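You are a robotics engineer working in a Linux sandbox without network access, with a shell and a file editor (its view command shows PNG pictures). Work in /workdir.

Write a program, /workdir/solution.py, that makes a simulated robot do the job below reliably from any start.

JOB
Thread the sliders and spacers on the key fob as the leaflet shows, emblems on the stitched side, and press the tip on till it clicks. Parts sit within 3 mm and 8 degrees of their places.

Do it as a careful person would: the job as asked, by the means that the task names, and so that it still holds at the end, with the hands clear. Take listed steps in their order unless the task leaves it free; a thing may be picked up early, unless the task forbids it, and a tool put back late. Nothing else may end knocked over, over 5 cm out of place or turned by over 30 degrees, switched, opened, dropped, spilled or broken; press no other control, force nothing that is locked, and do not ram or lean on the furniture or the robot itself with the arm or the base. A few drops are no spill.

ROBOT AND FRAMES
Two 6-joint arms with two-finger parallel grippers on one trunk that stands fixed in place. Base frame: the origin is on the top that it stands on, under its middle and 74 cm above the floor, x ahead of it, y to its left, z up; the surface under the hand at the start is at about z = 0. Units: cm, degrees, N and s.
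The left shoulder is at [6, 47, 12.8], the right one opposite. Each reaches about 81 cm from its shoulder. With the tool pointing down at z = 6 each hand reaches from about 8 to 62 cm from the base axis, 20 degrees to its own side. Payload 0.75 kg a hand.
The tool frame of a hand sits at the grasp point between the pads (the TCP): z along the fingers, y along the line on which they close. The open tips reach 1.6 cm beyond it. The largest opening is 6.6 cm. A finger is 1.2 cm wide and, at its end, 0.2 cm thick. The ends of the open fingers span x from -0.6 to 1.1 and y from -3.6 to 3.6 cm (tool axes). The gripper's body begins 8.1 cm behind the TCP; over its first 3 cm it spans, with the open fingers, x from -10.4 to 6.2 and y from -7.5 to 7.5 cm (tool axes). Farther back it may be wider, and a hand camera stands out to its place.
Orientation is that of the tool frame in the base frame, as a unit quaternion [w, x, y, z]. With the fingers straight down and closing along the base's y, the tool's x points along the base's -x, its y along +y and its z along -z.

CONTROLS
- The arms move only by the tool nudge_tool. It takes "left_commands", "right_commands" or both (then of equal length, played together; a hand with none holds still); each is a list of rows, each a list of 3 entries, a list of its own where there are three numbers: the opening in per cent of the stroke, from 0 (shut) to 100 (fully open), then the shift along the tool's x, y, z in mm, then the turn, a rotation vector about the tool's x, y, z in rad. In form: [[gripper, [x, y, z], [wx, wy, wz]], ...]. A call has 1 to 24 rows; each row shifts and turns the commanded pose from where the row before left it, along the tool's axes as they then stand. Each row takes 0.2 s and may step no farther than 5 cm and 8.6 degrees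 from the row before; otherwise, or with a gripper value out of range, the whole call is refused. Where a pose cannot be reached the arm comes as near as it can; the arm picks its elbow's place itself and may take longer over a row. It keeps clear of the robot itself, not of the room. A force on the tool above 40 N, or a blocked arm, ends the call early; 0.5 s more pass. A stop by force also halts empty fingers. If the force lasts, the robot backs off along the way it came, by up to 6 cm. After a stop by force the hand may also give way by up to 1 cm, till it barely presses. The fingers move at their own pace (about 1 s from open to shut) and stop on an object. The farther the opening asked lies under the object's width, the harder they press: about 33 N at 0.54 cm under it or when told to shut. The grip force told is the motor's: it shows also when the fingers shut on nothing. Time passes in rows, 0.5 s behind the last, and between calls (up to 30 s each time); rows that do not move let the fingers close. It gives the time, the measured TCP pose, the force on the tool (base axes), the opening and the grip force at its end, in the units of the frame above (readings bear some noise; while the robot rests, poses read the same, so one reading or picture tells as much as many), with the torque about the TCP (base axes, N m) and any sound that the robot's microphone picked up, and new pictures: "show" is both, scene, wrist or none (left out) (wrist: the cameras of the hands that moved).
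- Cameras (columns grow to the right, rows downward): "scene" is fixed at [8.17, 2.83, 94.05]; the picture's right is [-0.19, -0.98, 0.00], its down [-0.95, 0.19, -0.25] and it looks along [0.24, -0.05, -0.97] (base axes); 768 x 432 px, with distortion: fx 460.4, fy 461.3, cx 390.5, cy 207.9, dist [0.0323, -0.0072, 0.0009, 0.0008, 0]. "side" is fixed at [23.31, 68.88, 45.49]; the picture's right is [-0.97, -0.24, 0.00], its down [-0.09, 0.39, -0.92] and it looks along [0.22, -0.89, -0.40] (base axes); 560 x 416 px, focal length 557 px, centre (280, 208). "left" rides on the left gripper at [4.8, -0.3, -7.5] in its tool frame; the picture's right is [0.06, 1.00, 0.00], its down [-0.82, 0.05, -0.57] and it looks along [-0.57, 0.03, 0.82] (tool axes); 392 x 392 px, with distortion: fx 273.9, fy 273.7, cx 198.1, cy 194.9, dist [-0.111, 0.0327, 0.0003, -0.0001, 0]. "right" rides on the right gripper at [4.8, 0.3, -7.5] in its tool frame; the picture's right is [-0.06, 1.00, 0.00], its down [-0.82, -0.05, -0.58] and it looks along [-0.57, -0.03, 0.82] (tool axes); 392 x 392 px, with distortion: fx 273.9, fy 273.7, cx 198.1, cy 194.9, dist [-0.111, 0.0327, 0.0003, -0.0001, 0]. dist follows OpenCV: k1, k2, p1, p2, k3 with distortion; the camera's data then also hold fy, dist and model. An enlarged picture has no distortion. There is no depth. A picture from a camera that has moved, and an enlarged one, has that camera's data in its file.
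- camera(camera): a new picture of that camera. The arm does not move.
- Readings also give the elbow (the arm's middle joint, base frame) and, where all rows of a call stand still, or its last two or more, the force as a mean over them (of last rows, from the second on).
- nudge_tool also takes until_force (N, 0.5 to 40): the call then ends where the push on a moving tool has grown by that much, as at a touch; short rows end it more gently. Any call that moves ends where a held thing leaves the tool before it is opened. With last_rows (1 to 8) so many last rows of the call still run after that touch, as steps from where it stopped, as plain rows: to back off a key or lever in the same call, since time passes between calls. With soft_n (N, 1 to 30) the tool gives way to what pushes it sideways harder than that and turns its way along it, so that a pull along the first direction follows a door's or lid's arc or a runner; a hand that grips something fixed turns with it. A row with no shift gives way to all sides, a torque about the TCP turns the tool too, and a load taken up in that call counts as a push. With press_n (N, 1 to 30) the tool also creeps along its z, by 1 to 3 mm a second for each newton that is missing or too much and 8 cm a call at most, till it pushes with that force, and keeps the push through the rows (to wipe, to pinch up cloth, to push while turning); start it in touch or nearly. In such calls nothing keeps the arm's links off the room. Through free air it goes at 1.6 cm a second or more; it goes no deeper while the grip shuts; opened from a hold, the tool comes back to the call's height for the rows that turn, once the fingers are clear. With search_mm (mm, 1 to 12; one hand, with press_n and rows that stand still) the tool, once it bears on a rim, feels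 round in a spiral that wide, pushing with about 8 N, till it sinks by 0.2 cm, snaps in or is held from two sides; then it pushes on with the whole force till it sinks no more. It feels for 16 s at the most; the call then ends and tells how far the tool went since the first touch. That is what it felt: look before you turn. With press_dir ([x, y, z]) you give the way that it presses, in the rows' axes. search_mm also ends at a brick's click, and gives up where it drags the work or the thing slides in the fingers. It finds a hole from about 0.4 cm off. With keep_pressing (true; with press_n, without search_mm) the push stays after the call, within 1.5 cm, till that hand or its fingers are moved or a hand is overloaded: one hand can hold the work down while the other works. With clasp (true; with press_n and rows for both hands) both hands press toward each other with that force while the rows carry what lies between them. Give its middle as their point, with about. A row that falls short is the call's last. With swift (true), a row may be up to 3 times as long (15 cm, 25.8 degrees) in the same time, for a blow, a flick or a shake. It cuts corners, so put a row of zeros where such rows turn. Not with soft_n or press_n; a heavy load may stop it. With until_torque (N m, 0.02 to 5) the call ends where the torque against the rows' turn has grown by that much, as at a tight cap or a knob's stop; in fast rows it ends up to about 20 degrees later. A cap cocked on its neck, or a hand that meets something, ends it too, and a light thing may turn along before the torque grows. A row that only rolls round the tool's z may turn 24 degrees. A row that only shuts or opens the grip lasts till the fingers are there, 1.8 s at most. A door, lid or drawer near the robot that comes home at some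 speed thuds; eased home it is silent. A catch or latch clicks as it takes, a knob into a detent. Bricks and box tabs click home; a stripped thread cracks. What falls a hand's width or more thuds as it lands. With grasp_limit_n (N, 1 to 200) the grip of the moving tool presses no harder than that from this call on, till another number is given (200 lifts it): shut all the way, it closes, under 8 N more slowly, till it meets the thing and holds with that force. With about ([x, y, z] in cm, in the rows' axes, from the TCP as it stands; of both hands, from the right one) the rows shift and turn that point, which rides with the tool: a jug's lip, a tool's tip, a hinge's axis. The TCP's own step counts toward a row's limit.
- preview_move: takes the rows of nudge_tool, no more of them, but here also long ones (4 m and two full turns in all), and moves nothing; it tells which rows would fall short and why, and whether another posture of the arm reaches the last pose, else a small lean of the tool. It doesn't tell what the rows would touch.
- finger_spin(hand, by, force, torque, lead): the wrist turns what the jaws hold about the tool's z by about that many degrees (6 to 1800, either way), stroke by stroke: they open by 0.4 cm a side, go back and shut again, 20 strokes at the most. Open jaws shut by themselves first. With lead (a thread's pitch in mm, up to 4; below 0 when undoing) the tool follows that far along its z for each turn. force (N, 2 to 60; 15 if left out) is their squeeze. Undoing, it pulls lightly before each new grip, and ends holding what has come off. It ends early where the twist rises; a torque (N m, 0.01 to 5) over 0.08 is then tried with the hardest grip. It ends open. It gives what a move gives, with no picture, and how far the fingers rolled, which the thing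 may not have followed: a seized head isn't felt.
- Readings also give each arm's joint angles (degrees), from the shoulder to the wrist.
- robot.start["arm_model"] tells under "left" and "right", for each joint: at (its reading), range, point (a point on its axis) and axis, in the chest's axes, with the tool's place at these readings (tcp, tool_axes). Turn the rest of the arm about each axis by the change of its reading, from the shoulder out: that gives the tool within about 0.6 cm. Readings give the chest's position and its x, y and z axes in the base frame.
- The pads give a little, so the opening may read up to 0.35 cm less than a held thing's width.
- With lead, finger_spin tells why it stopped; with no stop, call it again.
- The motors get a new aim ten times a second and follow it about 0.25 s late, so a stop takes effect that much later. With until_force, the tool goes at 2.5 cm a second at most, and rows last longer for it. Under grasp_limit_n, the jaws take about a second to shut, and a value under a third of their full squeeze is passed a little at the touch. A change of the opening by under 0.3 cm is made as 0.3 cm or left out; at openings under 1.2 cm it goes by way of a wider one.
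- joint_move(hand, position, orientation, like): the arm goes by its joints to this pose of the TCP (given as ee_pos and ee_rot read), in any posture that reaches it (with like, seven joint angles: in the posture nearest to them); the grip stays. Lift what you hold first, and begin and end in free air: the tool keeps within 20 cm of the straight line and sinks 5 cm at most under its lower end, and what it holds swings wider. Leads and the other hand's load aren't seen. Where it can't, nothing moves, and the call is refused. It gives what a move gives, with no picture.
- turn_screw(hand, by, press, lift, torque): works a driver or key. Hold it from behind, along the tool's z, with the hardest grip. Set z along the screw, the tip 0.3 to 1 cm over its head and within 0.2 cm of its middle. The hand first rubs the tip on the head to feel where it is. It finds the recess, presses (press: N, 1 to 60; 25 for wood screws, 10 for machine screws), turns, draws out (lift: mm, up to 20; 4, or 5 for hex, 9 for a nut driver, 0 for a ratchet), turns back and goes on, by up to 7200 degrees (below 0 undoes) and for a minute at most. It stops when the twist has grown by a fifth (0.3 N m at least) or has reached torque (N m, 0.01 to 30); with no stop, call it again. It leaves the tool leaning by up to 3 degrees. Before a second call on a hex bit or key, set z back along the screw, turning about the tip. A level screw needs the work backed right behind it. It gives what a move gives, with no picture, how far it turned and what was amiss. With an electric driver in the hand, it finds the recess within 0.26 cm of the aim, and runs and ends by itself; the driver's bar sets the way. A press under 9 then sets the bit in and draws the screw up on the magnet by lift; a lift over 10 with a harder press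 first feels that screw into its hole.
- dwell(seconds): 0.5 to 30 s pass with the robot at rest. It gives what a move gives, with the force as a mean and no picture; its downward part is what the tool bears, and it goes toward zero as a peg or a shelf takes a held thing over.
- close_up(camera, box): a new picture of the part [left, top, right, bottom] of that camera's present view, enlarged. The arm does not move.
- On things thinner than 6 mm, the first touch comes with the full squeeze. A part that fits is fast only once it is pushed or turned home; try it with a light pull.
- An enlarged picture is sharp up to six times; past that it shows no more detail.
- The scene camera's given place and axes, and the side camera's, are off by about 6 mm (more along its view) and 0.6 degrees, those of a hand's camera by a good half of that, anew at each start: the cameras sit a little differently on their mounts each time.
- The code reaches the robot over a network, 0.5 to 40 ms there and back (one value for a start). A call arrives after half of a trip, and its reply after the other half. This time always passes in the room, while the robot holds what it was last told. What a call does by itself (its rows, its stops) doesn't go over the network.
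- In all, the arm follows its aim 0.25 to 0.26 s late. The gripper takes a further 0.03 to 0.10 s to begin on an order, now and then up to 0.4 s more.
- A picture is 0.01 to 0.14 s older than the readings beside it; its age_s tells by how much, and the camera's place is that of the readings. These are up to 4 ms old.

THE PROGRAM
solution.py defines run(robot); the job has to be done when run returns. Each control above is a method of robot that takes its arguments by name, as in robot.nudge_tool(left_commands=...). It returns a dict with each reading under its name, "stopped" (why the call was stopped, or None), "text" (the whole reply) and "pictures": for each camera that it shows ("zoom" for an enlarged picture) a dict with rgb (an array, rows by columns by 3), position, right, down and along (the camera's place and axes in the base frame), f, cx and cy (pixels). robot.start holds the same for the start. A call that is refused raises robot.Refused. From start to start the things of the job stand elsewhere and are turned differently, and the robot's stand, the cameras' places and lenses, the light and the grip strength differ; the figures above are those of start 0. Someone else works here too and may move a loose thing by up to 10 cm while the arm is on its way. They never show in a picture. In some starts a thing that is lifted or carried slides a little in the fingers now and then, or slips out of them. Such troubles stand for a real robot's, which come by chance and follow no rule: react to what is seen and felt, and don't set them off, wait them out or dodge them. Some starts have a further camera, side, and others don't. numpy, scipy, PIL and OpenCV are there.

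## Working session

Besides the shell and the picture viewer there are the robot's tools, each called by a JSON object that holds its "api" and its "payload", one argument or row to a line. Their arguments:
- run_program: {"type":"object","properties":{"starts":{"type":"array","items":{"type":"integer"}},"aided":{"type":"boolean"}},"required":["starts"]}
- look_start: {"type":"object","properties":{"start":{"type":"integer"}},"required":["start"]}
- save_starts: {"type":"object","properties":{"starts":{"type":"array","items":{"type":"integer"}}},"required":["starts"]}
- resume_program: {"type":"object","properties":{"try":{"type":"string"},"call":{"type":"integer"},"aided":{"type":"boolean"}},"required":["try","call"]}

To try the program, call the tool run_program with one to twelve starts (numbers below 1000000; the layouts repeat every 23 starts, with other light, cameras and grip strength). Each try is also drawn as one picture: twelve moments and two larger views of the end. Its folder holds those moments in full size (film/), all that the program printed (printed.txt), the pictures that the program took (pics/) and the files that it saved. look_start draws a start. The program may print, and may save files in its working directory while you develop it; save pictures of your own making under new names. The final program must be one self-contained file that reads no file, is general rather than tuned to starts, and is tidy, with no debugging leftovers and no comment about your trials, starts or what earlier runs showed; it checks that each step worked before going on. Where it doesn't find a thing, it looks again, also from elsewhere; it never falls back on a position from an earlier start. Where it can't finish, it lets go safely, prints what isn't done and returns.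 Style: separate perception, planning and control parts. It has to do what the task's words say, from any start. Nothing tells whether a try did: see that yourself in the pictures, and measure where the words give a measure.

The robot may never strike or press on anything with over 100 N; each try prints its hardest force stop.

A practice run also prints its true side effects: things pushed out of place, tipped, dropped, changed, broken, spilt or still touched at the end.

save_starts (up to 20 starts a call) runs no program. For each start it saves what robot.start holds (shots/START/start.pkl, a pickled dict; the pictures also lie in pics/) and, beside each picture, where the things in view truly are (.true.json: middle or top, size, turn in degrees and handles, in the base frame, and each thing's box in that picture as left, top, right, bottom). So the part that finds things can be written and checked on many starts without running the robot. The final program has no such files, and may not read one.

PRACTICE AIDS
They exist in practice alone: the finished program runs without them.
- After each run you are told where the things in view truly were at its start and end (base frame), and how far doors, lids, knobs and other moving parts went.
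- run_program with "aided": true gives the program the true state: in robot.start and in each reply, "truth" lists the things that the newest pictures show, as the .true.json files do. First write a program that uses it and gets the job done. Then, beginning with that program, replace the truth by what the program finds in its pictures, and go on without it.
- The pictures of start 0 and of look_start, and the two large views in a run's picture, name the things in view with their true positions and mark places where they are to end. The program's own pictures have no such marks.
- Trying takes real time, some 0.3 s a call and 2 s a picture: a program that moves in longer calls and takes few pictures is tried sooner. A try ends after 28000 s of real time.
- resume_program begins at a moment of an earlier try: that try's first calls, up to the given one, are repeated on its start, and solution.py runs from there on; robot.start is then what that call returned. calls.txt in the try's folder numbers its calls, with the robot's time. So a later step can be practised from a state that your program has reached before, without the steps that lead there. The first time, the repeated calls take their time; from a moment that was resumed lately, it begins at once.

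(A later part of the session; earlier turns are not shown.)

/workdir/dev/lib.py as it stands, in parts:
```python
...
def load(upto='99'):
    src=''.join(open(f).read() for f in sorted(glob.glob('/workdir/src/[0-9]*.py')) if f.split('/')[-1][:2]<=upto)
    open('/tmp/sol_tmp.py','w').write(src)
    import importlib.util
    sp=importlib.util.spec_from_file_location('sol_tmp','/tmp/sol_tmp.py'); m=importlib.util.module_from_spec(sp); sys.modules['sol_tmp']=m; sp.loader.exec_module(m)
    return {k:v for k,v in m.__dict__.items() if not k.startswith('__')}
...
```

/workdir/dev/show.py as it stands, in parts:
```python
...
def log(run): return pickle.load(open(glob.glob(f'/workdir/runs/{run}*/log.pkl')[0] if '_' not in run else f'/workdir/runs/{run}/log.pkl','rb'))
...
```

```bash
cd /workdir && cat src/60_job.py dev/tail.py dev/show.py dev/lib.py
```

```text
# ======================================================================== the job

SURE = 0.25
BARE_END = 1.3


class Job:
    def __init__(self, robot):
        self.hands = {name: Hand(robot, name) for name in (LEFT, RIGHT)}
        self.overhead = Overhead(robot)
        self.bench = Bench()
        self.planner = Planner({name: hand.arm.linkage for name, hand in self.hands.items()}, self.bench)
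        self.calibrated = set()
        self.fob_is_held = False

    @property
    def remaining(self):
        return LEAFLET_ORDER[len(self.bench.threaded):]

    def other(self, hand):
        return self.hands[LEFT if hand.name == RIGHT else RIGHT]

    # ---- getting about

    def travel(self, hand, pose, opening=None):
        other = self.other(hand)
        tall = self.planner.tall(*hand_solids(other.pose, other.arm.opening))
        path = self.planner.route(hand.name, hand.pose, pose, opening or hand.arm.opening, tall)
        if gap(hand.pose, path[0])[0] > 0.5:
            hand.move(path[0], 1.2)
        if opening:
            hand.arm.grip = 100 * opening / STROKE
        hand.follow(path[1:] or path)
        hand.go(pose, ROUGH)

    def park(self, hand):
        if gap(hand.pose, PARKED[hand.name])[0] > 5:
            self.travel(hand, PARKED[hand.name])

    def use(self, name):
        """Gives a hand, with the other one out of its way."""
        hand = self.hands[name]
        if not self.fob_is_held:
            self.park(self.other(hand))
        return hand

    # ---- looking

    def survey(self):
        bench = self.bench
        for hand in self.hands.values():
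            self.park(hand)
        view = self.overhead.survey(bench)
        fob = find_fob(view, bench)
        if fob.share < 0.45:
            raise Trouble("the fob is not in sight")
        bench.fob = fob.pose
        covers = [LEAFLET.solid.at(bench.leaflet), FOB.solid.at(bench.fob)]
        bench.loose = find_parts(view, bench, work_area(bench.board), self.remaining, covers,
                                 FLAT_DOUBT, board_colour(view, bench))

    def calibrate(self, name):
        """Finds how a hand lies off its readings from a look at the fob."""
        hand, bench = self.use(name), self.bench
        across = unit(np.cross(Z, bench.fob[:3, 0]))
        middle = transform(bench.fob, FOB_LENGTH / 2 * X)
        self.travel(hand, self.planner.vantage(name, middle, 13, [across, -across]), STROKE)
        view = hand.look(FOB.solid.at(bench.fob).corners)
        found = find_fob_from_above(view, bench, hand.fingers)
        if found.share < 0.5:
            raise Trouble(f"the {name} camera does not find the fob")
        hand.calibration.learn(found, bench.fob, np.diag(RESTING) ** 2 + np.diag([0.1, 0.1, 0, 0, 0, 0.01]) ** 2)
        hand.grey = board_colour(hand.placed(view), bench)
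        self.calibrated.add(name)

    def look_at(self, hand, part):
        """Looks at a loose part from close by, and tells whether it lay as it was thought to."""
        bench, kind = self.bench, part.kind
        doubt = np.hypot(hand.calibration.doubt(part.place), [part.doubt] * 2 + [0] * 4)
        reach = float(np.clip(3 * doubt[:3].max(), 1.0, 2.0))
        view = hand.look(transform(frame(hand.pose[:3, :3], part.place), box_corners(reach + 1.2)))
        covers = hand.fingers + self.planner.obstacles(BOARD_TOP, [part])
        seen = sight(view, bench, part.place, reach, [kind], covers, 2 * doubt + [1, 1, 0, 0, 0, 0.3],
                     hand.grey, part.pose).get(kind)
        if seen is None or seen.merit < LEAST_MERIT:
            raise Trouble(f"the {kind.name} is not where it was")
        pose = kind.alike(seen.part.pose, part.pose)
        unmoved = agrees(kind, pose, part.pose) and gap(pose, part.pose)[0] < 3 * np.linalg.norm(doubt[:3])
        hiding = with_board(covers, bench, kind.shape, pose)
        found = fit(view, kind.shape.fine, pose, np.repeat([0.6, 0.15], 3), 0.1, hiding)
        if not unmoved:
            part.pose, part.evidence, part.doubt = seated(kind.shape, found.pose), 0.0, 2.0
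        part.weigh(emblem_evidence(view, kind, found.pose, hiding))
        found.pose = kind.alike(found.pose, part.pose)
        spread = np.hypot(LEANING if leans(part.pose) else RESTING, [part.doubt] * 2 + [0, 0, 0, part.doubt / 2])
        part.pose = seated(kind.shape, hand.calibration.learn(found, part.pose, np.diag(spread) ** 2))
        part.doubt = 0.12
        return unmoved

    def look_in_hand(self, hand, view):
        part = hand.part
        fingers = finger_solids(np.eye(4), hand.arm.opening)
        found = track(hand.in_tool(view), part.kind.model, hand.held, [0.4, 0.1, 0.4, 0.06, 0.15, 0.03],
                      fingers, [0.3 * X, 0.3 * Z])
        if found.share < 0.5 or not hand.holds(hand.width):
            raise Trouble(f"the {part.kind.name} is not in the hand as it should be")
        hand.held = found.pose

    def look_at_fob(self, hand, view, covers):
        bench = self.bench
        doubt = np.hypot(hand.calibration.doubt(bench.fob[:3, 3]), 0.0)
        found = track(view, bench.fob_shape(), bench.fob, 2 * doubt + [0.3, 0.3, 0.3, 0.03, 0.03, 0.03],
                      covers, [0.4 * X, 0.35 * Y])
        if found.share < 0.45:
            raise Trouble("the fob is not where it was")
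        at_head = lever(transform(bench.fob, HEAD.corners.mean(axis=0)), bench.fob[:3, 3])
        spread = at_head @ np.diag([0.1, 0.1, 0.03, 0.006, 0.006, 0.015]) ** 2 @ at_head.T
        bench.fob = hand.calibration.learn(found, bench.fob, spread)

    # ---- handling

    def approach(self, grasp, part):
        """Looks at a part from above the grasp. Tells whether the grasp, moved with it, is still good."""
        hand = self.use(grasp.hand)
        self.travel(hand, shift(z=HOVER) @ grasp.pose, grasp.opening)
        before = part.pose
        unmoved = self.look_at(hand, part)
        grasp.pose = part.pose @ inverse(part.kind.alike(before, part.pose)) @ grasp.pose
        return unmoved and part.pose[:3, 2] @ before[:3, 2] > 0

    def take(self, grasp, part):
        hand = self.hands[grasp.hand]
        hand.go(shift(z=1.5) @ grasp.pose)
        hand.go(grasp.pose)
        held = inverse(hand.pose) @ part.pose
        if not hand.close(grasp.width):
            raise Trouble(f"the {part.kind.name} was not grasped")
        held[1, 3] = 0
        hand.part, hand.held, hand.width = part, held, grasp.width
        self.bench.loose.remove(part)
        hand.move(shift(z=HOVER) @ hand.pose)

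    def release(self, hand, opening):
        hand.arm.set_grip(opening)
        hand.part = None
        hand.move(shift(z=HOVER) @ hand.pose)

    def lay_out(self, move):
        part, grasp = move.part, move.grasp
        if not self.approach(grasp, part):
            return
        hand = self.hands[grasp.hand]
        self.take(grasp, part)
        self.look_in_hand(hand, hand.look(transform(hand.pose, box_corners(1.8, PAD))))
        move = self.planner.placement(part, grasp, hand.held, self.planner.holding_solids()) or move
        self.travel(hand, shift(z=1.5) @ move.release)
        hand.go(shift(z=0.4) @ move.release)
        hand.move(shift(z=-0.1) @ move.release, 0.25)
        part.pose, part.doubt = move.rest, 0.4
        self.bench.loose.append(part)
        self.release(hand, grasp.width + 1.0)
        self.look_at(hand, part)

    def hold_fob(self):
        bench, hand = self.bench, self.use(LEFT)
        grasp = self.planner.fob_grasp(bench.fob, self.planner.obstacles(BOARD_TOP, fob=False))
        if grasp is None:
            raise Trouble("the fob's head is out of reach")
        held = grasp.relative_to(bench.fob)
        self.travel(hand, shift(z=HOVER) @ grasp.pose, grasp.opening)
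        for rise in (1.5, 0):
            self.look_at_fob(hand, hand.look(FOB.solid.at(bench.fob).corners), hand.fingers)
            hand.go(shift(z=rise) @ bench.fob @ inverse(held))
        if not hand.close(HEAD_WIDTH):
            raise Trouble("the fob was not grasped")
        self.fob_is_held = True

    def free_fob(self):
        if self.fob_is_held:
            self.fob_is_held = False
            self.release(self.hands[LEFT], HEAD_WIDTH + 1.2)

    def line_up(self, hand):
        """Looks at the held part and the strap together."""
        bench, left = self.bench, self.other(hand)
        near = box_corners((4.5, 1.8, 0.6), (1.0, 0, 0))
        view = hand.look(np.vstack([transform(bench.fob, near), transform(hand.pose, box_corners(1.5, PAD))]))
        self.look_in_hand(hand, view)
        part = hand.part.kind.shape.solid.at(hand.pose @ hand.held)
        self.look_at_fob(hand, view, [*hand.fingers, *left.fingers, part])

    def thread(self, hand):
        bench, part = self.bench, hand.part
        length = part.kind.length
        forward = frame(DOWN) @ spin(Y, -THREADING_LEANS[1])
        hand.held = part.kind.alike(hand.held, inverse(forward))

        def tool(depth, rise):
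            return shift(z=rise) @ bench.fob @ shift(depth - length / 2) @ inverse(hand.held)

        self.travel(hand, tool(-RUN_UP, 1.2))
        for rise in (0.5, 0.2):
            self.line_up(hand)
            hand.go(tool(-RUN_UP, rise))
        self.line_up(hand)
        exact = weights_for([0.2, 0.035, 0.05, 0.02, 0.02, 0.02], bench.fob[:3, :3])
        hand.move(tool(-0.35, 0.1), 0.3)
        hand.settle(tool(-0.35, 0.0), exact, 6)
        if part.kind is SILVER:
            for depth in (0.5, 1.0, 1.3, 1.6, 1.9):
                said = hand.move(tool(depth, 0), 0.2)
                if "click" in said:
                    break
            depth = 1.2
        else:
            depth = length + BARE_END
            hand.move(tool(0.6, -0.05), 0.2)
            hand.move(tool(depth, 0.0), 0.3)
        self.line_up(hand)
        place = (inverse(bench.fob) @ hand.pose @ hand.held)[0, 3]
        bench.threaded.append(Part(part.kind, shift(place)))
        for behind, ahead in zip(bench.threaded[:0:-1], bench.threaded[-2::-1]):
            ahead.pose = shift(max(ahead.place[0], behind.place[0] + (ahead.kind.length + behind.kind.length) / 2))
        self.release(hand, WIDTH + 1.0)

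    # ---- the order of the work

    def step(self):
        bench, planner = self.bench, self.planner
        holding = planner.holding_solids()
        grasps = {part: planner.threading_grasp(part, holding) for part in bench.loose}
        for part in planner.in_the_lane(bench.fob) + [part for part in grasps if not grasps[part]]:
            self.free_fob()
            move = planner.move(part)
            if move is None:
                raise Trouble(f"the {part.kind.name} cannot be grasped")
            if move.grasp.hand not in self.calibrated:
                self.calibrate(move.grasp.hand)
            return self.lay_out(move)
        for name in (RIGHT, LEFT):
            if name not in self.calibrated:
                self.calibrate(name)
        wanted = [part for part in bench.loose if part.kind is self.remaining[0]]
        if not wanted:
            raise Trouble(f"the {self.remaining[0].name} is not in sight")
        if not self.fob_is_held:
            self.hold_fob()
        part = min(wanted, key=lambda part: grasps[part].cost)
        if self.approach(grasps[part], part):
            self.take(grasps[part], part)
            self.thread(self.hands[RIGHT])

    def run(self):
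        for hand in self.hands.values():
            hand.learn_mount()
        self.survey()
        while self.remaining:
            self.step()
        self.free_fob()
        for hand in self.hands.values():
            self.park(hand)


def run(robot):
    Job(robot).run()


# ---------------- dev logging
import pickle, traceback, time as _time, copy as _copy
np.set_printoptions(precision=2, suppress=True, linewidth=200)
LOG = dict(moves=[], looks=[], events=[], fits=[])
_T = dict(t=0.0, job=None, calls=0)
def P(*a):
    s = ' '.join(str(x) for x in a); LOG['events'].append((_T['t'], len(LOG['looks']), s))
    with open('events.txt', 'a') as f: f.write(f"[{_T['t']:.0f} L{len(LOG['looks'])} c{_T['calls']}] {s}\n")
class Spy:
    def __init__(s, r): s.r = r; s.start = r.start; s.Refused = r.Refused; s.truth = r.start.get('truth')
    def __getattr__(s, n):
        f = getattr(s.r, n)
        def g(**k):
            r = f(**k); _T['calls'] += 1
            if 'time' in r: _T['t'] = r['time']; s.last = r
            if r.get('truth'): s.truth = r['truth']
            if r.get('stopped'): P('STOPPED', r['stopped'])
            if 'time' in r:
                for l in r['text'].split('\n'):
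                    if any(w in l for w in ('click', 'thud', 'sound', 'heard', 'short', 'crack', 'clear')): P('TEXT', l[:200])
            return r
        return g
def _wrap(cls, name, before=None, after=None):
    f = getattr(cls, name) if isinstance(cls, type) else cls[name]
    def g(*a, **k):
        c = before(*a, **k) if before else None
        r = f(*a, **k)
        if after: after(r, c, *a, **k)
        return r
    if isinstance(cls, type): setattr(cls, name, g)
    else: cls[name] = g
def _tw(t): return f"{t[:3]} {(t[3:]/DEG).round(1)}"
def _steer0(s, path, *a, **k): return s.joints, s.linkage.joints(s.aim), s.lag.copy()
def _steer1(r, c, s, path, *a, **k):
    L = s.robot.last
    LOG['moves'].append(dict(h=s.name, t=_T['t'], q0=c[0], a0=c[1], l0=c[2], path=np.array(path), q1=s.joints, a1=s.linkage.joints(s.aim), l1=s.lag.copy(), F=L[s.name+'_force'], op=s.opening, ff=L[s.name+'_finger_force'], tag=_T.get('tag')))
_wrap(Arm, 'steer', _steer0, _steer1)
def _settle1(r, n, s, target, weights, tries):
    e = weights @ lever(s.reading[:3, 3], transform(s.reading, PAD)) @ twist_between(s.reading, target)
    if weights is not ROUGH: P('   settle', s.name[0], len(LOG['moves']) - n, 'tries', e.round(1))
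_wrap(Arm, 'settle', lambda *a: len(LOG['moves']), _settle1)
def _look1(v, c, s, *a, **k):
    LOG['looks'].append(dict(h=s.name, view=View(v.rgb, v.pose, v.focal, v.centre), reading=s.arm.reading, mount=s.mount, op=s.arm.opening, truth=s.robot.truth, bench=_copy.deepcopy(_dump_bench()), draw=[], tag=_T.get('tag'), held=s.held, cal=(s.calibration.state.copy(), s.calibration.spread.copy())))
_wrap(Hand, 'look', None, _look1)
def _dump_bench():
    b = _T['job'].bench
    return dict(board=b.board, leaflet=b.leaflet, fob=b.fob, loose=[(p.kind.name, p.pose, p.evidence, p.doubt) for p in b.loose], threaded=[(p.kind.name, p.pose) for p in b.threaded])
def _note(view, edges, found, covers):
    l = outline(view, edges, found.pose, covers); LOG['looks'][-1]['draw'].append((l.pixels[l.weights > .2], found.share))
def _track1(r, c, view, shape, pose, doubt, covers, ways):
    _note(view, shape.fine, r, covers); P('   track', round(r.share, 2), 'len', round(r.length, 1), _tw(twist_between(pose, r.pose)))
_wrap(globals(), 'track', None, _track1)
def _ff(r, c, view, op): _note(view, finger_shape(op).fine, r, ()); P('fingers', round(r.share, 2), r.pose[:3, 3])
_wrap(globals(), 'find_fingers', None, _ff)
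def _fa(r, c, view, bench, covers): _note(view, bench.fob_shape().fine, r, covers); P('fob from above', round(r.share, 2), _tw(twist_between(bench.fob, r.pose)))
_wrap(globals(), 'find_fob_from_above', None, _fa)
def _sight(r, c, view, bench, spot, reach, kinds, covers, doubt, grey, expected=None):
    if expected is None: return
    for k, s in r.items():
        _note(view, k.model.fine, Fit(s.part.pose, 0, s.share), covers)
        P('   sight', k.name, 'merit', round(s.merit, 1), 'share', round(s.share, 2), _tw(twist_between(expected, k.alike(s.part.pose, expected))), 'reach', round(reach, 1))
_wrap(globals(), 'sight', None, _sight)
_wrap(globals(), 'emblem_evidence', None, lambda r, c, v, k, *a: k.figure is not None and P('   emblem', round(r, 2)))
def _learn1(r, c, s, found, believed, spread):
    P('   learn', s.linkage.hand[0], 'moved hand', _tw(s.error(s.reading) - c), 'thing', _tw(twist_between(believed, r)), 'err', _tw(s.error(s.reading)))
_wrap(Calibration, 'learn', lambda s, *a: s.error(s.reading), _learn1)
def _tag(n):
    def b(s, *a, **k):
        _T['tag'] = n; x = []
        for q in a:
            if isinstance(q, Move): x += [q.part.kind.name, q.grasp.hand, f'{lean_of(q.grasp.pose)/DEG:.0f}>{lean_of(q.release)/DEG:.0f}', q.part.place, q.rest[:3, 3]]
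            if isinstance(q, Grasp): x += [q.hand, f'lean {lean_of(q.pose)/DEG:.0f} open {q.opening:.1f} cost {q.cost:.1f}']
            if isinstance(q, Part): x += [q.kind.name, q.place]
            if isinstance(q, str): x += [q]
        P(n.upper(), *x)
    return b
for _n in ('survey', 'calibrate', 'approach', 'take', 'release', 'lay_out', 'hold_fob', 'free_fob', 'thread', 'park'):
    if _n != 'park': _wrap(Job, _n, _tag(_n))
def _survey1(r, c, s):
    P('  fob', s.bench.fob[:3, 3], round(heading(s.bench.fob[:3, 0]) / DEG, 1), 'board', s.bench.board[:3, 3])
    for p in s.bench.loose: P('  ', p.kind.name, p.place, 'up', p.pose[2, :3].round(1), 'ev', round(p.evidence, 2))
_wrap(Job, 'survey', None, _survey1)
def _lu(r, c, s, hand, *a, **k):
    rel = inverse(s.bench.fob) @ hand.pose @ hand.held
    P('  part in fob frame', _tw(twist_between(np.eye(4), rel)), 'fob z', round(s.bench.fob[2, 3], 2), 'tilt', (s.bench.fob[2, :2] / DEG).round(1), 'F', hand.robot.last[hand.name + '_force'] if hand.name + '_force' in hand.robot.last else '')
_wrap(Job, 'line_up', None, _lu)
_wrap(Hand, 'close', None, lambda r, c, s, w, *a, **k: P('   close', round(w, 2), s.arm.opening, s.robot.last[s.name + '_finger_force']))
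def run(robot):
    robot = Spy(robot); t0 = _time.time()
    job = _T['job'] = Job(robot)
    try: job.run()
    except Exception: P(traceback.format_exc()); print(traceback.format_exc()[-400:])
    print('threaded', len(job.bench.threaded), 'sim', _T['t'], 'cpu', round(_time.process_time()), 'real', round(_time.time() - t0), 'looks', len(LOG['looks']), 'calls', _T['calls'])
    for l in LOG['looks']: v = l['view']; l['view'] = (v.rgb, v.pose, v.focal, v.centre)
    pickle.dump(LOG, open('log.pkl', 'wb'))
import sys,pickle,glob,cv2,numpy as np
sys.path.insert(0,'/workdir'); from tools import montage
def log(run): return pickle.load(open(glob.glob(f'/workdir/runs/{run}*/log.pkl')[0] if '_' not in run else f'/workdir/runs/{run}/log.pkl','rb'))
def pic(l,i,px=392,over=True):
    im=l['view'][0][...,::-1].astype(np.float32)/255; im=np.ascontiguousarray((np.clip(im/np.percentile(im,99.7),0,1)**.75*255).astype(np.uint8))
    k=px/im.shape[0]; im=cv2.resize(im,None,fx=k,fy=k,interpolation=cv2.INTER_CUBIC if k>1 else cv2.INTER_AREA)
    if over:
      for (p,s),c in zip(l['draw'],[(0,255,0),(0,255,255),(255,0,255),(255,255,0)]*3):
        for q in p[::2]: cv2.circle(im,(int(round((q[0]+.5)*k-.5)),int(round((q[1]+.5)*k-.5))),0 if px<500 else 1,c,-1)
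    cv2.putText(im,f"{i} {l['h'][0]} {l['tag']} "+' '.join(f'{s:.2f}' for p,s in l['draw']),(2,12),0,.42,(255,255,0),1); return im
def scatter(series,xr,yr,size=(420,380),title='',diag=False):
    im=np.full((size[1],size[0],3),255,np.uint8)
    f=lambda x,y:(int((x-xr[0])/(xr[1]-xr[0])*size[0]),int((yr[1]-y)/(yr[1]-yr[0])*size[1]))
    def tick(r): s=10**np.floor(np.log10((r[1]-r[0])/4)); s*=(1 if (r[1]-r[0])/s<12 else 2 if (r[1]-r[0])/s<24 else 5); return np.arange(np.ceil(r[0]/s),r[1]/s)*s
    for x in tick(xr): cv2.line(im,f(x,yr[0]),f(x,yr[1]),(150,)*3 if abs(x)<1e-9 else (230,)*3); cv2.putText(im,f'{x:.3g}',(f(x,0)[0],size[1]-3),0,.33,(0,0,0))
    for y in tick(yr): cv2.line(im,f(xr[0],y),f(xr[1],y),(150,)*3 if abs(y)<1e-9 else (230,)*3); cv2.putText(im,f'{y:.3g}',(2,f(0,y)[1]),0,.33,(0,0,0))
    if diag: cv2.line(im,f(xr[0],xr[0]),f(xr[1],xr[1]),(150,)*3)
    for pts,c in series:
        for x,y in pts: cv2.circle(im,f(np.clip(x,*xr),np.clip(y,*yr)),2,c,-1)
    cv2.putText(im,title,(30,14),0,.45,(0,0,0)); cv2.rectangle(im,(0,0),size,(0,0,0)); return im
if __name__=='__main__':
    L=log(sys.argv[1])['looks']; idx=[]
    for a in sys.argv[2].split(','):
        idx+=list(range(int(a.split('-')[0]),int(a.split('-')[1])+1)) if '-' in a else [int(a)]
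    px=int(sys.argv[3]) if len(sys.argv)>3 else 300
    montage([pic(L[i-1],i,px,len(sys.argv)<5) for i in idx if i<=len(L)],'/workdir/v/a.png',max(1,min(len(idx),1300//px)))
import sys,glob; sys.path.insert(0,'/workdir')
import numpy as np
np.set_printoptions(precision=3,suppress=True,linewidth=200)
def load(upto='99'):
    src=''.join(open(f).read() for f in sorted(glob.glob('/workdir/src/[0-9]*.py')) if f.split('/')[-1][:2]<=upto)
    open('/tmp/sol_tmp.py','w').write(src)
    import importlib.util
    sp=importlib.util.spec_from_file_location('sol_tmp','/tmp/sol_tmp.py'); m=importlib.util.module_from_spec(sp); sys.modules['sol_tmp']=m; sp.loader.exec_module(m)
    return {k:v for k,v in m.__dict__.items() if not k.startswith('__')}
def draw(G,view,items,point=None,radius=2.2,px=300,covers=(),text=None):
    import cv2
    if point is None: point=items[0][1][:3,3]
    v=view.around(point,radius,px/2/radius)
    im=v.rgb[...,::-1].astype(np.float32)/255
    im=np.ascontiguousarray((np.clip(im/np.percentile(im,99.5),0,1)**.7*255).astype(np.uint8))
    for e,T in items:
        l=G['outline'](v,e,T,covers)
        for q,w in zip(l.pixels,l.weights):
            if w>0.2: cv2.circle(im,(int(round(q[0])),int(round(q[1]))),0 if px<260 else 1,(0,255,0) ,-1)
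    if text: cv2.putText(im,text,(2,12),0,.42,(255,255,0),1)
    return im
```

View /workdir/start0/pics/000_scene.png

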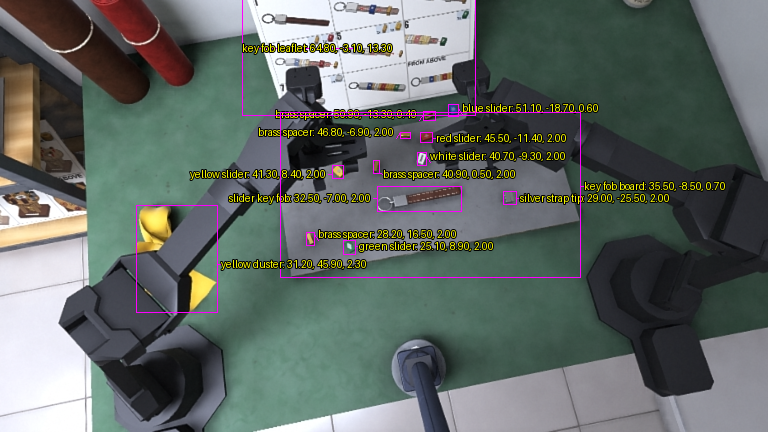

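```bash
cd /workdir && ls runs runs/009_start1 runs/009_start7 && cat runs/009_start7/events.txt | cut -c1-220 | head -120
```

```text
runs:
002_start0
004_start1
005_start13
005_start15
005_start2
005_start4
006_start1
007_start13
007_start15
007_start17
007_start18
007_start19
007_start2
007_start23
007_start4
007_start5
007_start6
007_start8
007_start9
008_start7
009_start1
009_start7
010_start1
011_start1
012_start1
012_start7

runs/009_start1:
calls.txt
events.txt
film
film.png
log.pkl
pics
printed.txt
solution.py

runs/009_start7:
calls.txt
events.txt
film
film.png
log.pkl
pics
printed.txt
solution.py
[1 L1 c2] fingers 1.0 [0.04 0.27 0.72]
[3 L2 c4] fingers 1.0 [0.06 0.13 0.52]
[3 L2 c4] SURVEY
[11 L2 c18]   fob [31.88 -5.06  1.99] 89.0 board [35.02  2.29  0.7 ]
[11 L2 c18]    blue slider [44.1   5.33  1.95] up [ 0. -0.  1.] ev 0.3
[11 L2 c18]    brass spacer [33.19 17.6   1.95] up [ 0. -0.  1.] ev 0.0
[11 L2 c18]    white slider [39.02 -9.11  1.95] up [-0. -0.  1.] ev 0.3
[11 L2 c18]    brass spacer [46.47 -1.14  1.95] up [-0.  0.  1.] ev 0.0
[11 L2 c18]    red slider [43.58 -5.59  1.95] up [-0. -0.  1.] ev 0.3
[11 L2 c18]    brass spacer [ 46.49 -16.53   1.95] up [-0.  0.  1.] ev 0.0
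[11 L2 c18]    yellow slider [37.41  0.94  1.95] up [-0. -0.  1.] ev 0.3
[11 L2 c18]    brass spacer [48.8   5.33  1.95] up [ 0. -0.  1.] ev 0.0
[11 L2 c18]    green slider [36.18 31.79  1.95] up [ 0. -0.  1.] ev 0.3
[11 L2 c18]    silver tip [ 28.21 -14.68   1.95] up [-0. -0.  1.] ev 0.0
[11 L2 c18] FREE_FOB
[11 L2 c18] CALIBRATE left
[29 L3 c21] fob from above 0.73 [-1.59  1.41  0.22] [-2.9  4.3  0.2]
[29 L3 c21]    learn l moved hand [ 1.01 -1.65  0.26] [ 1.2 -2.5 -0.1] thing [-0.01  0.01 -0.  ] [-0.  0.  0.] err [ 1.01 -1.65  0.26] [ 1.2 -2.5 -0.1]
[29 L3 c21] LAY_OUT brass spacer left -0>-0 [33.19 17.6   1.95] [26.14 -4.55  1.95]
[29 L3 c21] APPROACH left lean -0 open 3.7 cost 0.0 brass spacer [33.19 17.6   1.95]
[33 L4 c24]    sight brass spacer merit 10.0 share 0.96 [-0.18 -0.53  0.05] [4.4 2.2 1.2] reach 1.2
[33 L4 c24]    learn l moved hand [0.17 0.68 0.02] [-2.2  0.1  0.1] thing [-0.02 -0.02 -0.  ] [0.1 0.  0.7] err [ 1.2  -0.95  0.23] [-1.  -2.3 -0.3]
[33 L4 c24] TAKE left lean -0 open 3.7 cost 0.0 brass spacer [33.18 17.58  1.95]
[37 L4 c27]    settle l 2 tries [-0.5 -0.5 -0.1  0.3  0.  -0.1]
[43 L4 c32]    settle l 4 tries [ 0.8  1.5 -1.3  0.2  0.2  0.1]
[44 L4 c33]    close 2.3 2.25 23.0
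[46 L5 c35]    track 0.97 len 7.3 [ 0.18  0.01 -0.32] [3.5 4.7 0.3]
[56 L5 c41]    settle l 3 tries [-0.1 -0.9 -0.5 -0.3  0.3  0. ]
[58 L5 c42] RELEASE
[61 L6 c45]    sight brass spacer merit 10.1 share 0.95 [-0.01  0.02  0.14] [ 4.3  1.  -0.9] reach 1.6
[61 L6 c45]    learn l moved hand [ 0.02  0.03 -0.04] [-0.5  0.5  0. ] thing [0.01 0.01 0.  ] [ 0. -0. -2.] err [ 1.09 -1.02  0.19] [-1.7 -1.5 -0.2]
[61 L6 c45] FREE_FOB
[61 L6 c45] LAY_OUT yellow slider left -0>-0 [37.41  0.94  1.95] [23.75  1.5   1.95]
[61 L6 c45] APPROACH left lean -0 open 2.8 cost 0.0 yellow slider [37.41  0.94  1.95]
[66 L7 c50]    sight yellow slider merit 12.2 share 0.99 [0.09 0.06 0.4 ] [-1.3  3.9  0.1] reach 1.0
[66 L7 c50]    emblem 0.59
[66 L7 c50]    learn l moved hand [-0.13 -0.07 -0.28] [ 0.  -0.3 -0. ] thing [0.02 0.01 0.01] [-0.   0.  -0.2] err [ 1.03 -1.02 -0.08] [-1.4 -2.1 -0.2]
[66 L7 c50] TAKE left lean -0 open 2.8 cost 0.0 yellow slider [37.42  0.95  1.95]
[73 L7 c55]    settle l 4 tries [-0.1  0.3 -0.4  0.1  0.5 -0. ]
[75 L7 c57]    settle l 1 tries [-0.1 -0.8  0.8 -0.   0.2 -0. ]
[77 L7 c58]    close 1.4 1.34 22.7
[78 L8 c60]    track 0.94 len 7.6 [-0.13  0.01 -0.33] [ 1.8  3.4 -0.1]
[90 L8 c69]    settle l 4 tries [-0.3  0.2 -2.  -0.5  0.4  0.1]
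[92 L8 c70] RELEASE
[95 L9 c73]    sight yellow slider merit 11.7 share 0.99 [ 0.06 -0.11  0.09] [ 1.2  3.5 -2. ] reach 1.4
[95 L9 c73]    emblem 0.58
[95 L9 c73]    learn l moved hand [-0.05  0.04 -0.06] [-0.1 -0.5  0. ] thing [ 0.06 -0.09  0.  ] [ 0.   0.  -2.3] err [ 0.89 -1.04 -0.09] [-1.7 -2.3 -0.2]
[95 L9 c73] FREE_FOB
[95 L9 c73] LAY_OUT brass spacer left -20>-20 [48.8   5.33  1.95] [26.06 -8.54  1.95]
[95 L9 c73] APPROACH left lean -20 open 3.7 cost 0.0 brass spacer [48.8   5.33  1.95]
[106 L10 c78]    sight brass spacer merit 5.5 share 0.99 [ 0.06  0.67 -0.54] [-0.1 -0.7  0.5] reach 1.6
[106 L10 c78]    learn l moved hand [-0.02 -0.58  0.16] [-0.1  0.9 -0.3] thing [ 0.01  0.08 -0.  ] [-0.  -0.1  0.5] err [ 0.99 -1.57  0.27] [-1.4 -1.5 -0.8]
[106 L10 c78] TAKE left lean -20 open 3.7 cost 0.0 brass spacer [48.81  5.41  1.95]
[110 L10 c81]    settle l 2 tries [ 0.4  1.   0.  -0.1 -0.6 -0. ]
[116 L10 c86]    settle l 4 tries [ 1.   2.4 -0.3  0.3 -0.1  0.3]
[117 L10 c87]    close 2.3 2.23 22.4
[119 L11 c89]    track 0.97 len 3.1 [0.06 0.01 0.04] [0.8 0.1 0. ]
[131 L11 c98]    settle l 4 tries [ 0.1 -0.4  1.6 -0.2  0.3 -0.3]
[133 L11 c99] RELEASE
[136 L12 c102]    sight brass spacer merit 6.0 share 0.99 [ 0.05  0.22 -0.34] [-1.4  0.3 -0.6] reach 1.8
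[136 L12 c102]    learn l moved hand [-0.02 -0.07  0.1 ] [-0.2  0.  -0.1] thing [ 0.06  0.15 -0.  ] [-0.  -0.  -0.7] err [ 0.73 -1.53  0.36] [-1.9 -1.2 -0.8]
[136 L12 c102] FREE_FOB
[136 L12 c102] LAY_OUT green slider left -0>-0 [36.18 31.79  1.95] [38.79  3.22  1.95]
[136 L12 c102] APPROACH left lean -0 open 2.8 cost 0.0 green slider [36.18 31.79  1.95]
[147 L13 c107]    sight green slider merit 12.6 share 0.98 [-0.43 -0.87  0.18] [-3.5  1.7  1.4] reach 2.0
[147 L13 c107]    emblem 0.59
[147 L13 c107]    learn l moved hand [ 0.31  0.68 -0.16] [ 0.9 -0.8 -0.6] thing [-0.03 -0.09  0.  ] [-0.  0.  1.] err [ 1.58 -0.33 -0.02] [ 0.4 -2.9 -1.2]
[147 L13 c107] TAKE left lean -0 open 2.8 cost 0.0 green slider [36.15 31.69  1.95]
[151 L13 c110]    settle l 2 tries [-0.   0.   0.4  0.4 -0.2  0.5]
[156 L13 c114]    settle l 3 tries [ 0.   0.9 -0.7 -0.2  0.2  0.1]
[157 L13 c115]    close 1.4 1.3 22.7
[159 L14 c117]    track 0.99 len 7.4 [-0.05 -0.03 -0.01] [ 3.9  0.3 -0.1]
[170 L14 c125]    settle l 4 tries [ 0.8 -2.1  2.9 -0.5  0.4  0.2]
[172 L14 c126] RELEASE
[175 L15 c129]    sight green slider merit 13.6 share 0.98 [ 0.11 -0.15  0.21] [ 1.1  0.9 -0.5] reach 2.0
[175 L15 c129]    emblem 0.59
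[175 L15 c129]    learn l moved hand [-0.04  0.04 -0.1 ] [-0.1 -0.1 -0. ] thing [ 0.12 -0.14  0.  ] [ 0.   0.  -0.6] err [ 1.06 -0.94 -0.09] [-1.2 -2.6 -0.6]
[175 L15 c129] CALIBRATE right
[188 L16 c135] fob from above 0.72 [-1.56 -0.21 -0.83] [-2.1 -5.8 -1.2]
[188 L16 c135]    learn r moved hand [ 1.81 -0.2   1.11] [1.7 2.  1.4] thing [-0.01  0.   -0.  ] [-0. -0. -0.] err [ 1.81 -0.2   1.11] [1.7 2.  1.4]
[188 L16 c135] HOLD_FOB
[200 L17 c140]    track 0.3 len 22.1 [-0.11 -0.23 -0.13] [ 1.1 -1.3  1.2]
[200 L17 c140] Traceback (most recent call last):
  File "solution.py", line 2087, in run
    try: job.run()
         ~~~~~~~^^
  File "solution.py", line 1987, in run
    self.step()
    ~~~~~~~~~^^
  File "solution.py", line 1976, in step
    self.hold_fob()
    ~~~~~~~~~~~~~^^
  File "solution.py", line 2023, in g
    r = f(*a, **k)
  File "solution.py", line 1901, in hold_fob
    self.look_at_fob(hand, hand.look(FOB.solid.at(bench.fob).corners), hand.fingers)
    ~~~~~~~~~~~~~~~~^^^^^^^^^^^^^^^^^^^^^^^^^^^^^^^^^^^^^^^^^^^^^^^^^^^^^^^^^^^^^^^^
  File "solution.py", line 1844, in look_at_fob
    raise Trouble("the fob is not where it was")
<run_path>.Trouble: the fob is not where it was
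```

```bash
cd /workdir && grep -n -E "fob from|HOLD_FOB|track|CALIB|Trouble" runs/009_start1/events.txt | cut -c1-200; python3 dev/show.py 009_start7 3,16,17 430; cp v/a.png v/b.png; python3 - <<'E'
import pickle
L=pickle.load(open('/workdir/runs/009_start7/log.pkl','rb'))['looks']
for i in (2,15,16):
    l=L[i]; print(l['view'][0].shape,l['view'][2],l['view'][3], l['truth'])
E
```

```text
16:[11 L2 c19] CALIBRATE left
17:[31 L3 c22] fob from above 0.76 [ 0.21 -0.06 -0.53] [ 0.5  2.1 -2.2]
27:[51 L5 c38]    track 0.92 len 5.1 [-0.21  0.02  0.49] [-1.1 19.  -0.8]
42:[95 L8 c69]    track 0.85 len 10.1 [ 0.2  -0.02  0.19] [ 2.5  1.7 -0.2]
58:[139 L11 c100]    track 0.94 len 11.1 [0.11 0.01 0.1 ] [-1.  -2.  -0.3]
74:[179 L14 c130]    track 0.96 len 7.3 [0.06 0.01 0.07] [-1.7  1.8  0.2]
90:[215 L17 c157]    track 0.96 len 11.9 [0.08 0.01 0.03] [-0.9 -0.2  0.3]
96:[226 L18 c164] CALIBRATE right
97:[242 L19 c173] fob from above 0.7 [-0.89 -0.85 -2.02] [ 3.3  1.8 -3.9]
99:[242 L19 c173] HOLD_FOB
100:[255 L20 c178]    track 0.5 len 21.9 [-0.32 -0.15 -0.36] [ 1.1 -0.3  0.4]
103:[260 L21 c183]    track 0.72 len 22.3 [-0.5  -0.17 -0.1 ] [-0.1 -0.6 -0.2]
124:    raise Trouble(f"the {kind.name} is not where it was")
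125:<run_path>.Trouble: the blue slider is not where it was
(392, 392, 3) 455.9 [199.1 304.7] [{'name': 'slider key fob', 'centre': [30.8, 3.7, 2.0], 'size': [1.1, 3.3, 17.8], 'yaw': 89.0, 'tilt': 90, 'foot_top_z': [1.4, 2.5]}, {'name': 'blue slider', 'centre': [42.8, 5.2, 2.0], 'size': [1.4, 2.3, 1.1], 'yaw': -136.0, 'tilt': 0, 'foot_top_z': [1.4, 2.5]}, {'name': 'brass spacer', 'centre': [45.2, -1.2, 2.0], 'size': [0.8, 2.3, 1.1], 'yaw': -62.0, 'tilt': 0, 'foot_top_z': [1.4, 2.5]}, {'name': 'white slider', 'centre': [37.8, -9.2, 2.0], 'size': [1.4, 2.3, 1.1], 'yaw': 157.0, 'tilt': 0, 'foot_top_z': [1.4, 2.5]}, {'name': 'brass spacer', 'centre': [45.3, -16.6, 2.0], 'size': [0.8, 2.3, 1.1], 'yaw': 123.0, 'tilt': 0, 'foot_top_z': [1.4, 2.5]}, {'name': 'red slider', 'centre': [42.3, -5.7, 2.0], 'size': [1.4, 2.3, 1.1], 'yaw': 63.0, 'tilt': 0, 'foot_top_z': [1.4, 2.5]}, {'name': 'brass spacer', 'centre': [32.0, 17.5, 2.0], 'size': [0.8, 2.3, 1.1], 'yaw': 94.0, 'tilt': 0, 'foot_top_z': [1.4, 2.5]}, {'name': 'yellow slider', 'centre': [36.2, 0.9, 2.0], 'size': [1.4, 2.3, 1.1], 'yaw': -35.0, 'tilt': 0, 'foot_top_z': [1.4, 2.5]}, {'name': 'brass spacer', 'centre': [47.5, 5.3, 2.0], 'size': [0.8, 2.3, 1.1], 'yaw': -176.0, 'tilt': 0, 'foot_top_z': [1.4, 2.5]}, {'name': 'green slider', 'centre': [34.9, 31.7, 2.0], 'size': [1.4, 2.3, 1.1], 'yaw': -126.0, 'tilt': 0, 'foot_top_z': [1.4, 2.5]}, {'name': 'silver strap tip', 'centre': [27.0, -14.7, 2.0], 'size': [1.1, 2.3, 2.1], 'yaw': -91.0, 'tilt': 90, 'foot_top_z': [1.4, 2.5]}, {'name': 'key fob board', 'centre': [33.8, 2.2, 0.7], 'size': [60.0, 28.0, 1.4], 'yaw': -91.0, 'tilt': 0, 'foot_top_z': [0.0, 1.4]}, {'name': 'key fob leaflet', 'centre': [66.9, -1.0, 13.3], 'size': [42.0, 19.3, 26.5], 'yaw': -90.0, 'tilt': 0, 'foot_top_z': [0.0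, 26.5]}]
(392, 392, 3) 456.3 [206.5 301.4] [{'name': 'slider key fob', 'centre': [30.8, 3.7, 2.0], 'size': [1.1, 3.3, 17.8], 'yaw': 89.0, 'tilt': 90, 'foot_top_z': [1.4, 2.5]}, {'name': 'blue slider', 'centre': [42.8, 5.2, 2.0], 'size': [1.4, 2.3, 1.1], 'yaw': -136.0, 'tilt': 0, 'foot_top_z': [1.4, 2.5]}, {'name': 'brass spacer', 'centre': [45.2, -1.2, 2.0], 'size': [0.8, 2.3, 1.1], 'yaw': -62.0, 'tilt': 0, 'foot_top_z': [1.4, 2.5]}, {'name': 'white slider', 'centre': [37.8, -9.2, 2.0], 'size': [1.4, 2.3, 1.1], 'yaw': 157.0, 'tilt': 0, 'foot_top_z': [1.4, 2.5]}, {'name': 'brass spacer', 'centre': [45.3, -16.6, 2.0], 'size': [0.8, 2.3, 1.1], 'yaw': 123.0, 'tilt': 0, 'foot_top_z': [1.4, 2.5]}, {'name': 'red slider', 'centre': [42.4, -5.7, 2.0], 'size': [1.4, 2.3, 1.1], 'yaw': 63.0, 'tilt': 0, 'foot_top_z': [1.4, 2.5]}, {'name': 'brass spacer', 'centre': [24.7, -3.0, 2.0], 'size': [0.8, 2.3, 1.1], 'yaw': 29.0, 'tilt': 0, 'foot_top_z': [1.4, 2.5]}, {'name': 'yellow slider', 'centre': [22.6, 1.0, 2.0], 'size': [1.4, 2.3, 1.1], 'yaw': -63.0, 'tilt': 0, 'foot_top_z': [1.4, 2.5]}, {'name': 'brass spacer', 'centre': [24.4, -8.9, 2.0], 'size': [0.8, 2.3, 1.1], 'yaw': 149.0, 'tilt': 0, 'foot_top_z': [1.4, 2.5]}, {'name': 'green slider', 'centre': [37.8, 3.0, 2.0], 'size': [1.4, 2.3, 1.1], 'yaw': -120.0, 'tilt': 0, 'foot_top_z': [1.4, 2.5]}, {'name': 'silver strap tip', 'centre': [27.0, -14.7, 2.0], 'size': [1.1, 2.3, 2.1], 'yaw': -91.0, 'tilt': 90, 'foot_top_z': [1.4, 2.5]}, {'name': 'key fob board', 'centre': [33.8, 2.2, 0.7], 'size': [60.0, 28.0, 1.4], 'yaw': -91.0, 'tilt': 0, 'foot_top_z': [0.0, 1.4]}, {'name': 'yellow duster', 'centre': [31.2, 55.9, 2.3], 'corners': [[18.5, 52.3, 1.7], [23.5, 46.8, 0.1], [41.4, 55.2, 0.4], [42.1, 58.5, 0.2]], 'top_z': 6.5, 'own_corners': [[42.1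, 58.5, 0.2], [32.7, 56.8, 0.1], [23.5, 46.8, 0.1], [33.3, 58.8, 6.2]], 'lies_open': 0.2}, {'name': 'key fob leaflet', 'centre': [66.9, -1.0, 13.3], 'size': [42.0, 19.3, 26.5], 'yaw': -90.0, 'tilt': 0, 'foot_top_z': [0.0, 26.5]}]
(392, 392, 3) 584.8 [156.2 444.7] [{'name': 'slider key fob', 'centre': [30.8, 3.7, 2.0], 'size': [1.1, 3.3, 17.8], 'yaw': 89.0, 'tilt': 90, 'foot_top_z': [1.4, 2.5]}, {'name': 'blue slider', 'centre': [42.8, 5.2, 2.0], 'size': [1.4, 2.3, 1.1], 'yaw': -136.0, 'tilt': 0, 'foot_top_z': [1.4, 2.5]}, {'name': 'brass spacer', 'centre': [45.2, -1.2, 2.0], 'size': [0.8, 2.3, 1.1], 'yaw': -62.0, 'tilt': 0, 'foot_top_z': [1.4, 2.5]}, {'name': 'white slider', 'centre': [37.8, -9.2, 2.0], 'size': [1.4, 2.3, 1.1], 'yaw': 157.0, 'tilt': 0, 'foot_top_z': [1.4, 2.5]}, {'name': 'brass spacer', 'centre': [45.3, -16.6, 2.0], 'size': [0.8, 2.3, 1.1], 'yaw': 123.0, 'tilt': 0, 'foot_top_z': [1.4, 2.5]}, {'name': 'red slider', 'centre': [42.4, -5.7, 2.0], 'size': [1.4, 2.3, 1.1], 'yaw': 63.0, 'tilt': 0, 'foot_top_z': [1.4, 2.5]}, {'name': 'brass spacer', 'centre': [24.7, -3.0, 2.0], 'size': [0.8, 2.3, 1.1], 'yaw': 29.0, 'tilt': 0, 'foot_top_z': [1.4, 2.5]}, {'name': 'yellow slider', 'centre': [22.6, 1.0, 2.0], 'size': [1.4, 2.3, 1.1], 'yaw': -63.0, 'tilt': 0, 'foot_top_z': [1.4, 2.5]}, {'name': 'brass spacer', 'centre': [24.4, -8.9, 2.0], 'size': [0.8, 2.3, 1.1], 'yaw': 149.0, 'tilt': 0, 'foot_top_z': [1.4, 2.5]}, {'name': 'green slider', 'centre': [37.8, 3.0, 2.0], 'size': [1.4, 2.3, 1.1], 'yaw': -120.0, 'tilt': 0, 'foot_top_z': [1.4, 2.5]}, {'name': 'silver strap tip', 'centre': [27.0, -14.7, 2.0], 'size': [1.1, 2.3, 2.1], 'yaw': -91.0, 'tilt': 90, 'foot_top_z': [1.4, 2.5]}, {'name': 'key fob board', 'centre': [33.8, 2.2, 0.7], 'size': [60.0, 28.0, 1.4], 'yaw': -91.0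, 'tilt': 0, 'foot_top_z': [0.0, 1.4]}, {'name': 'key fob leaflet', 'centre': [66.9, -1.0, 13.3], 'size': [42.0, 19.3, 26.5], 'yaw': -90.0, 'tilt': 0, 'foot_top_z': [0.0, 26.5]}]
```

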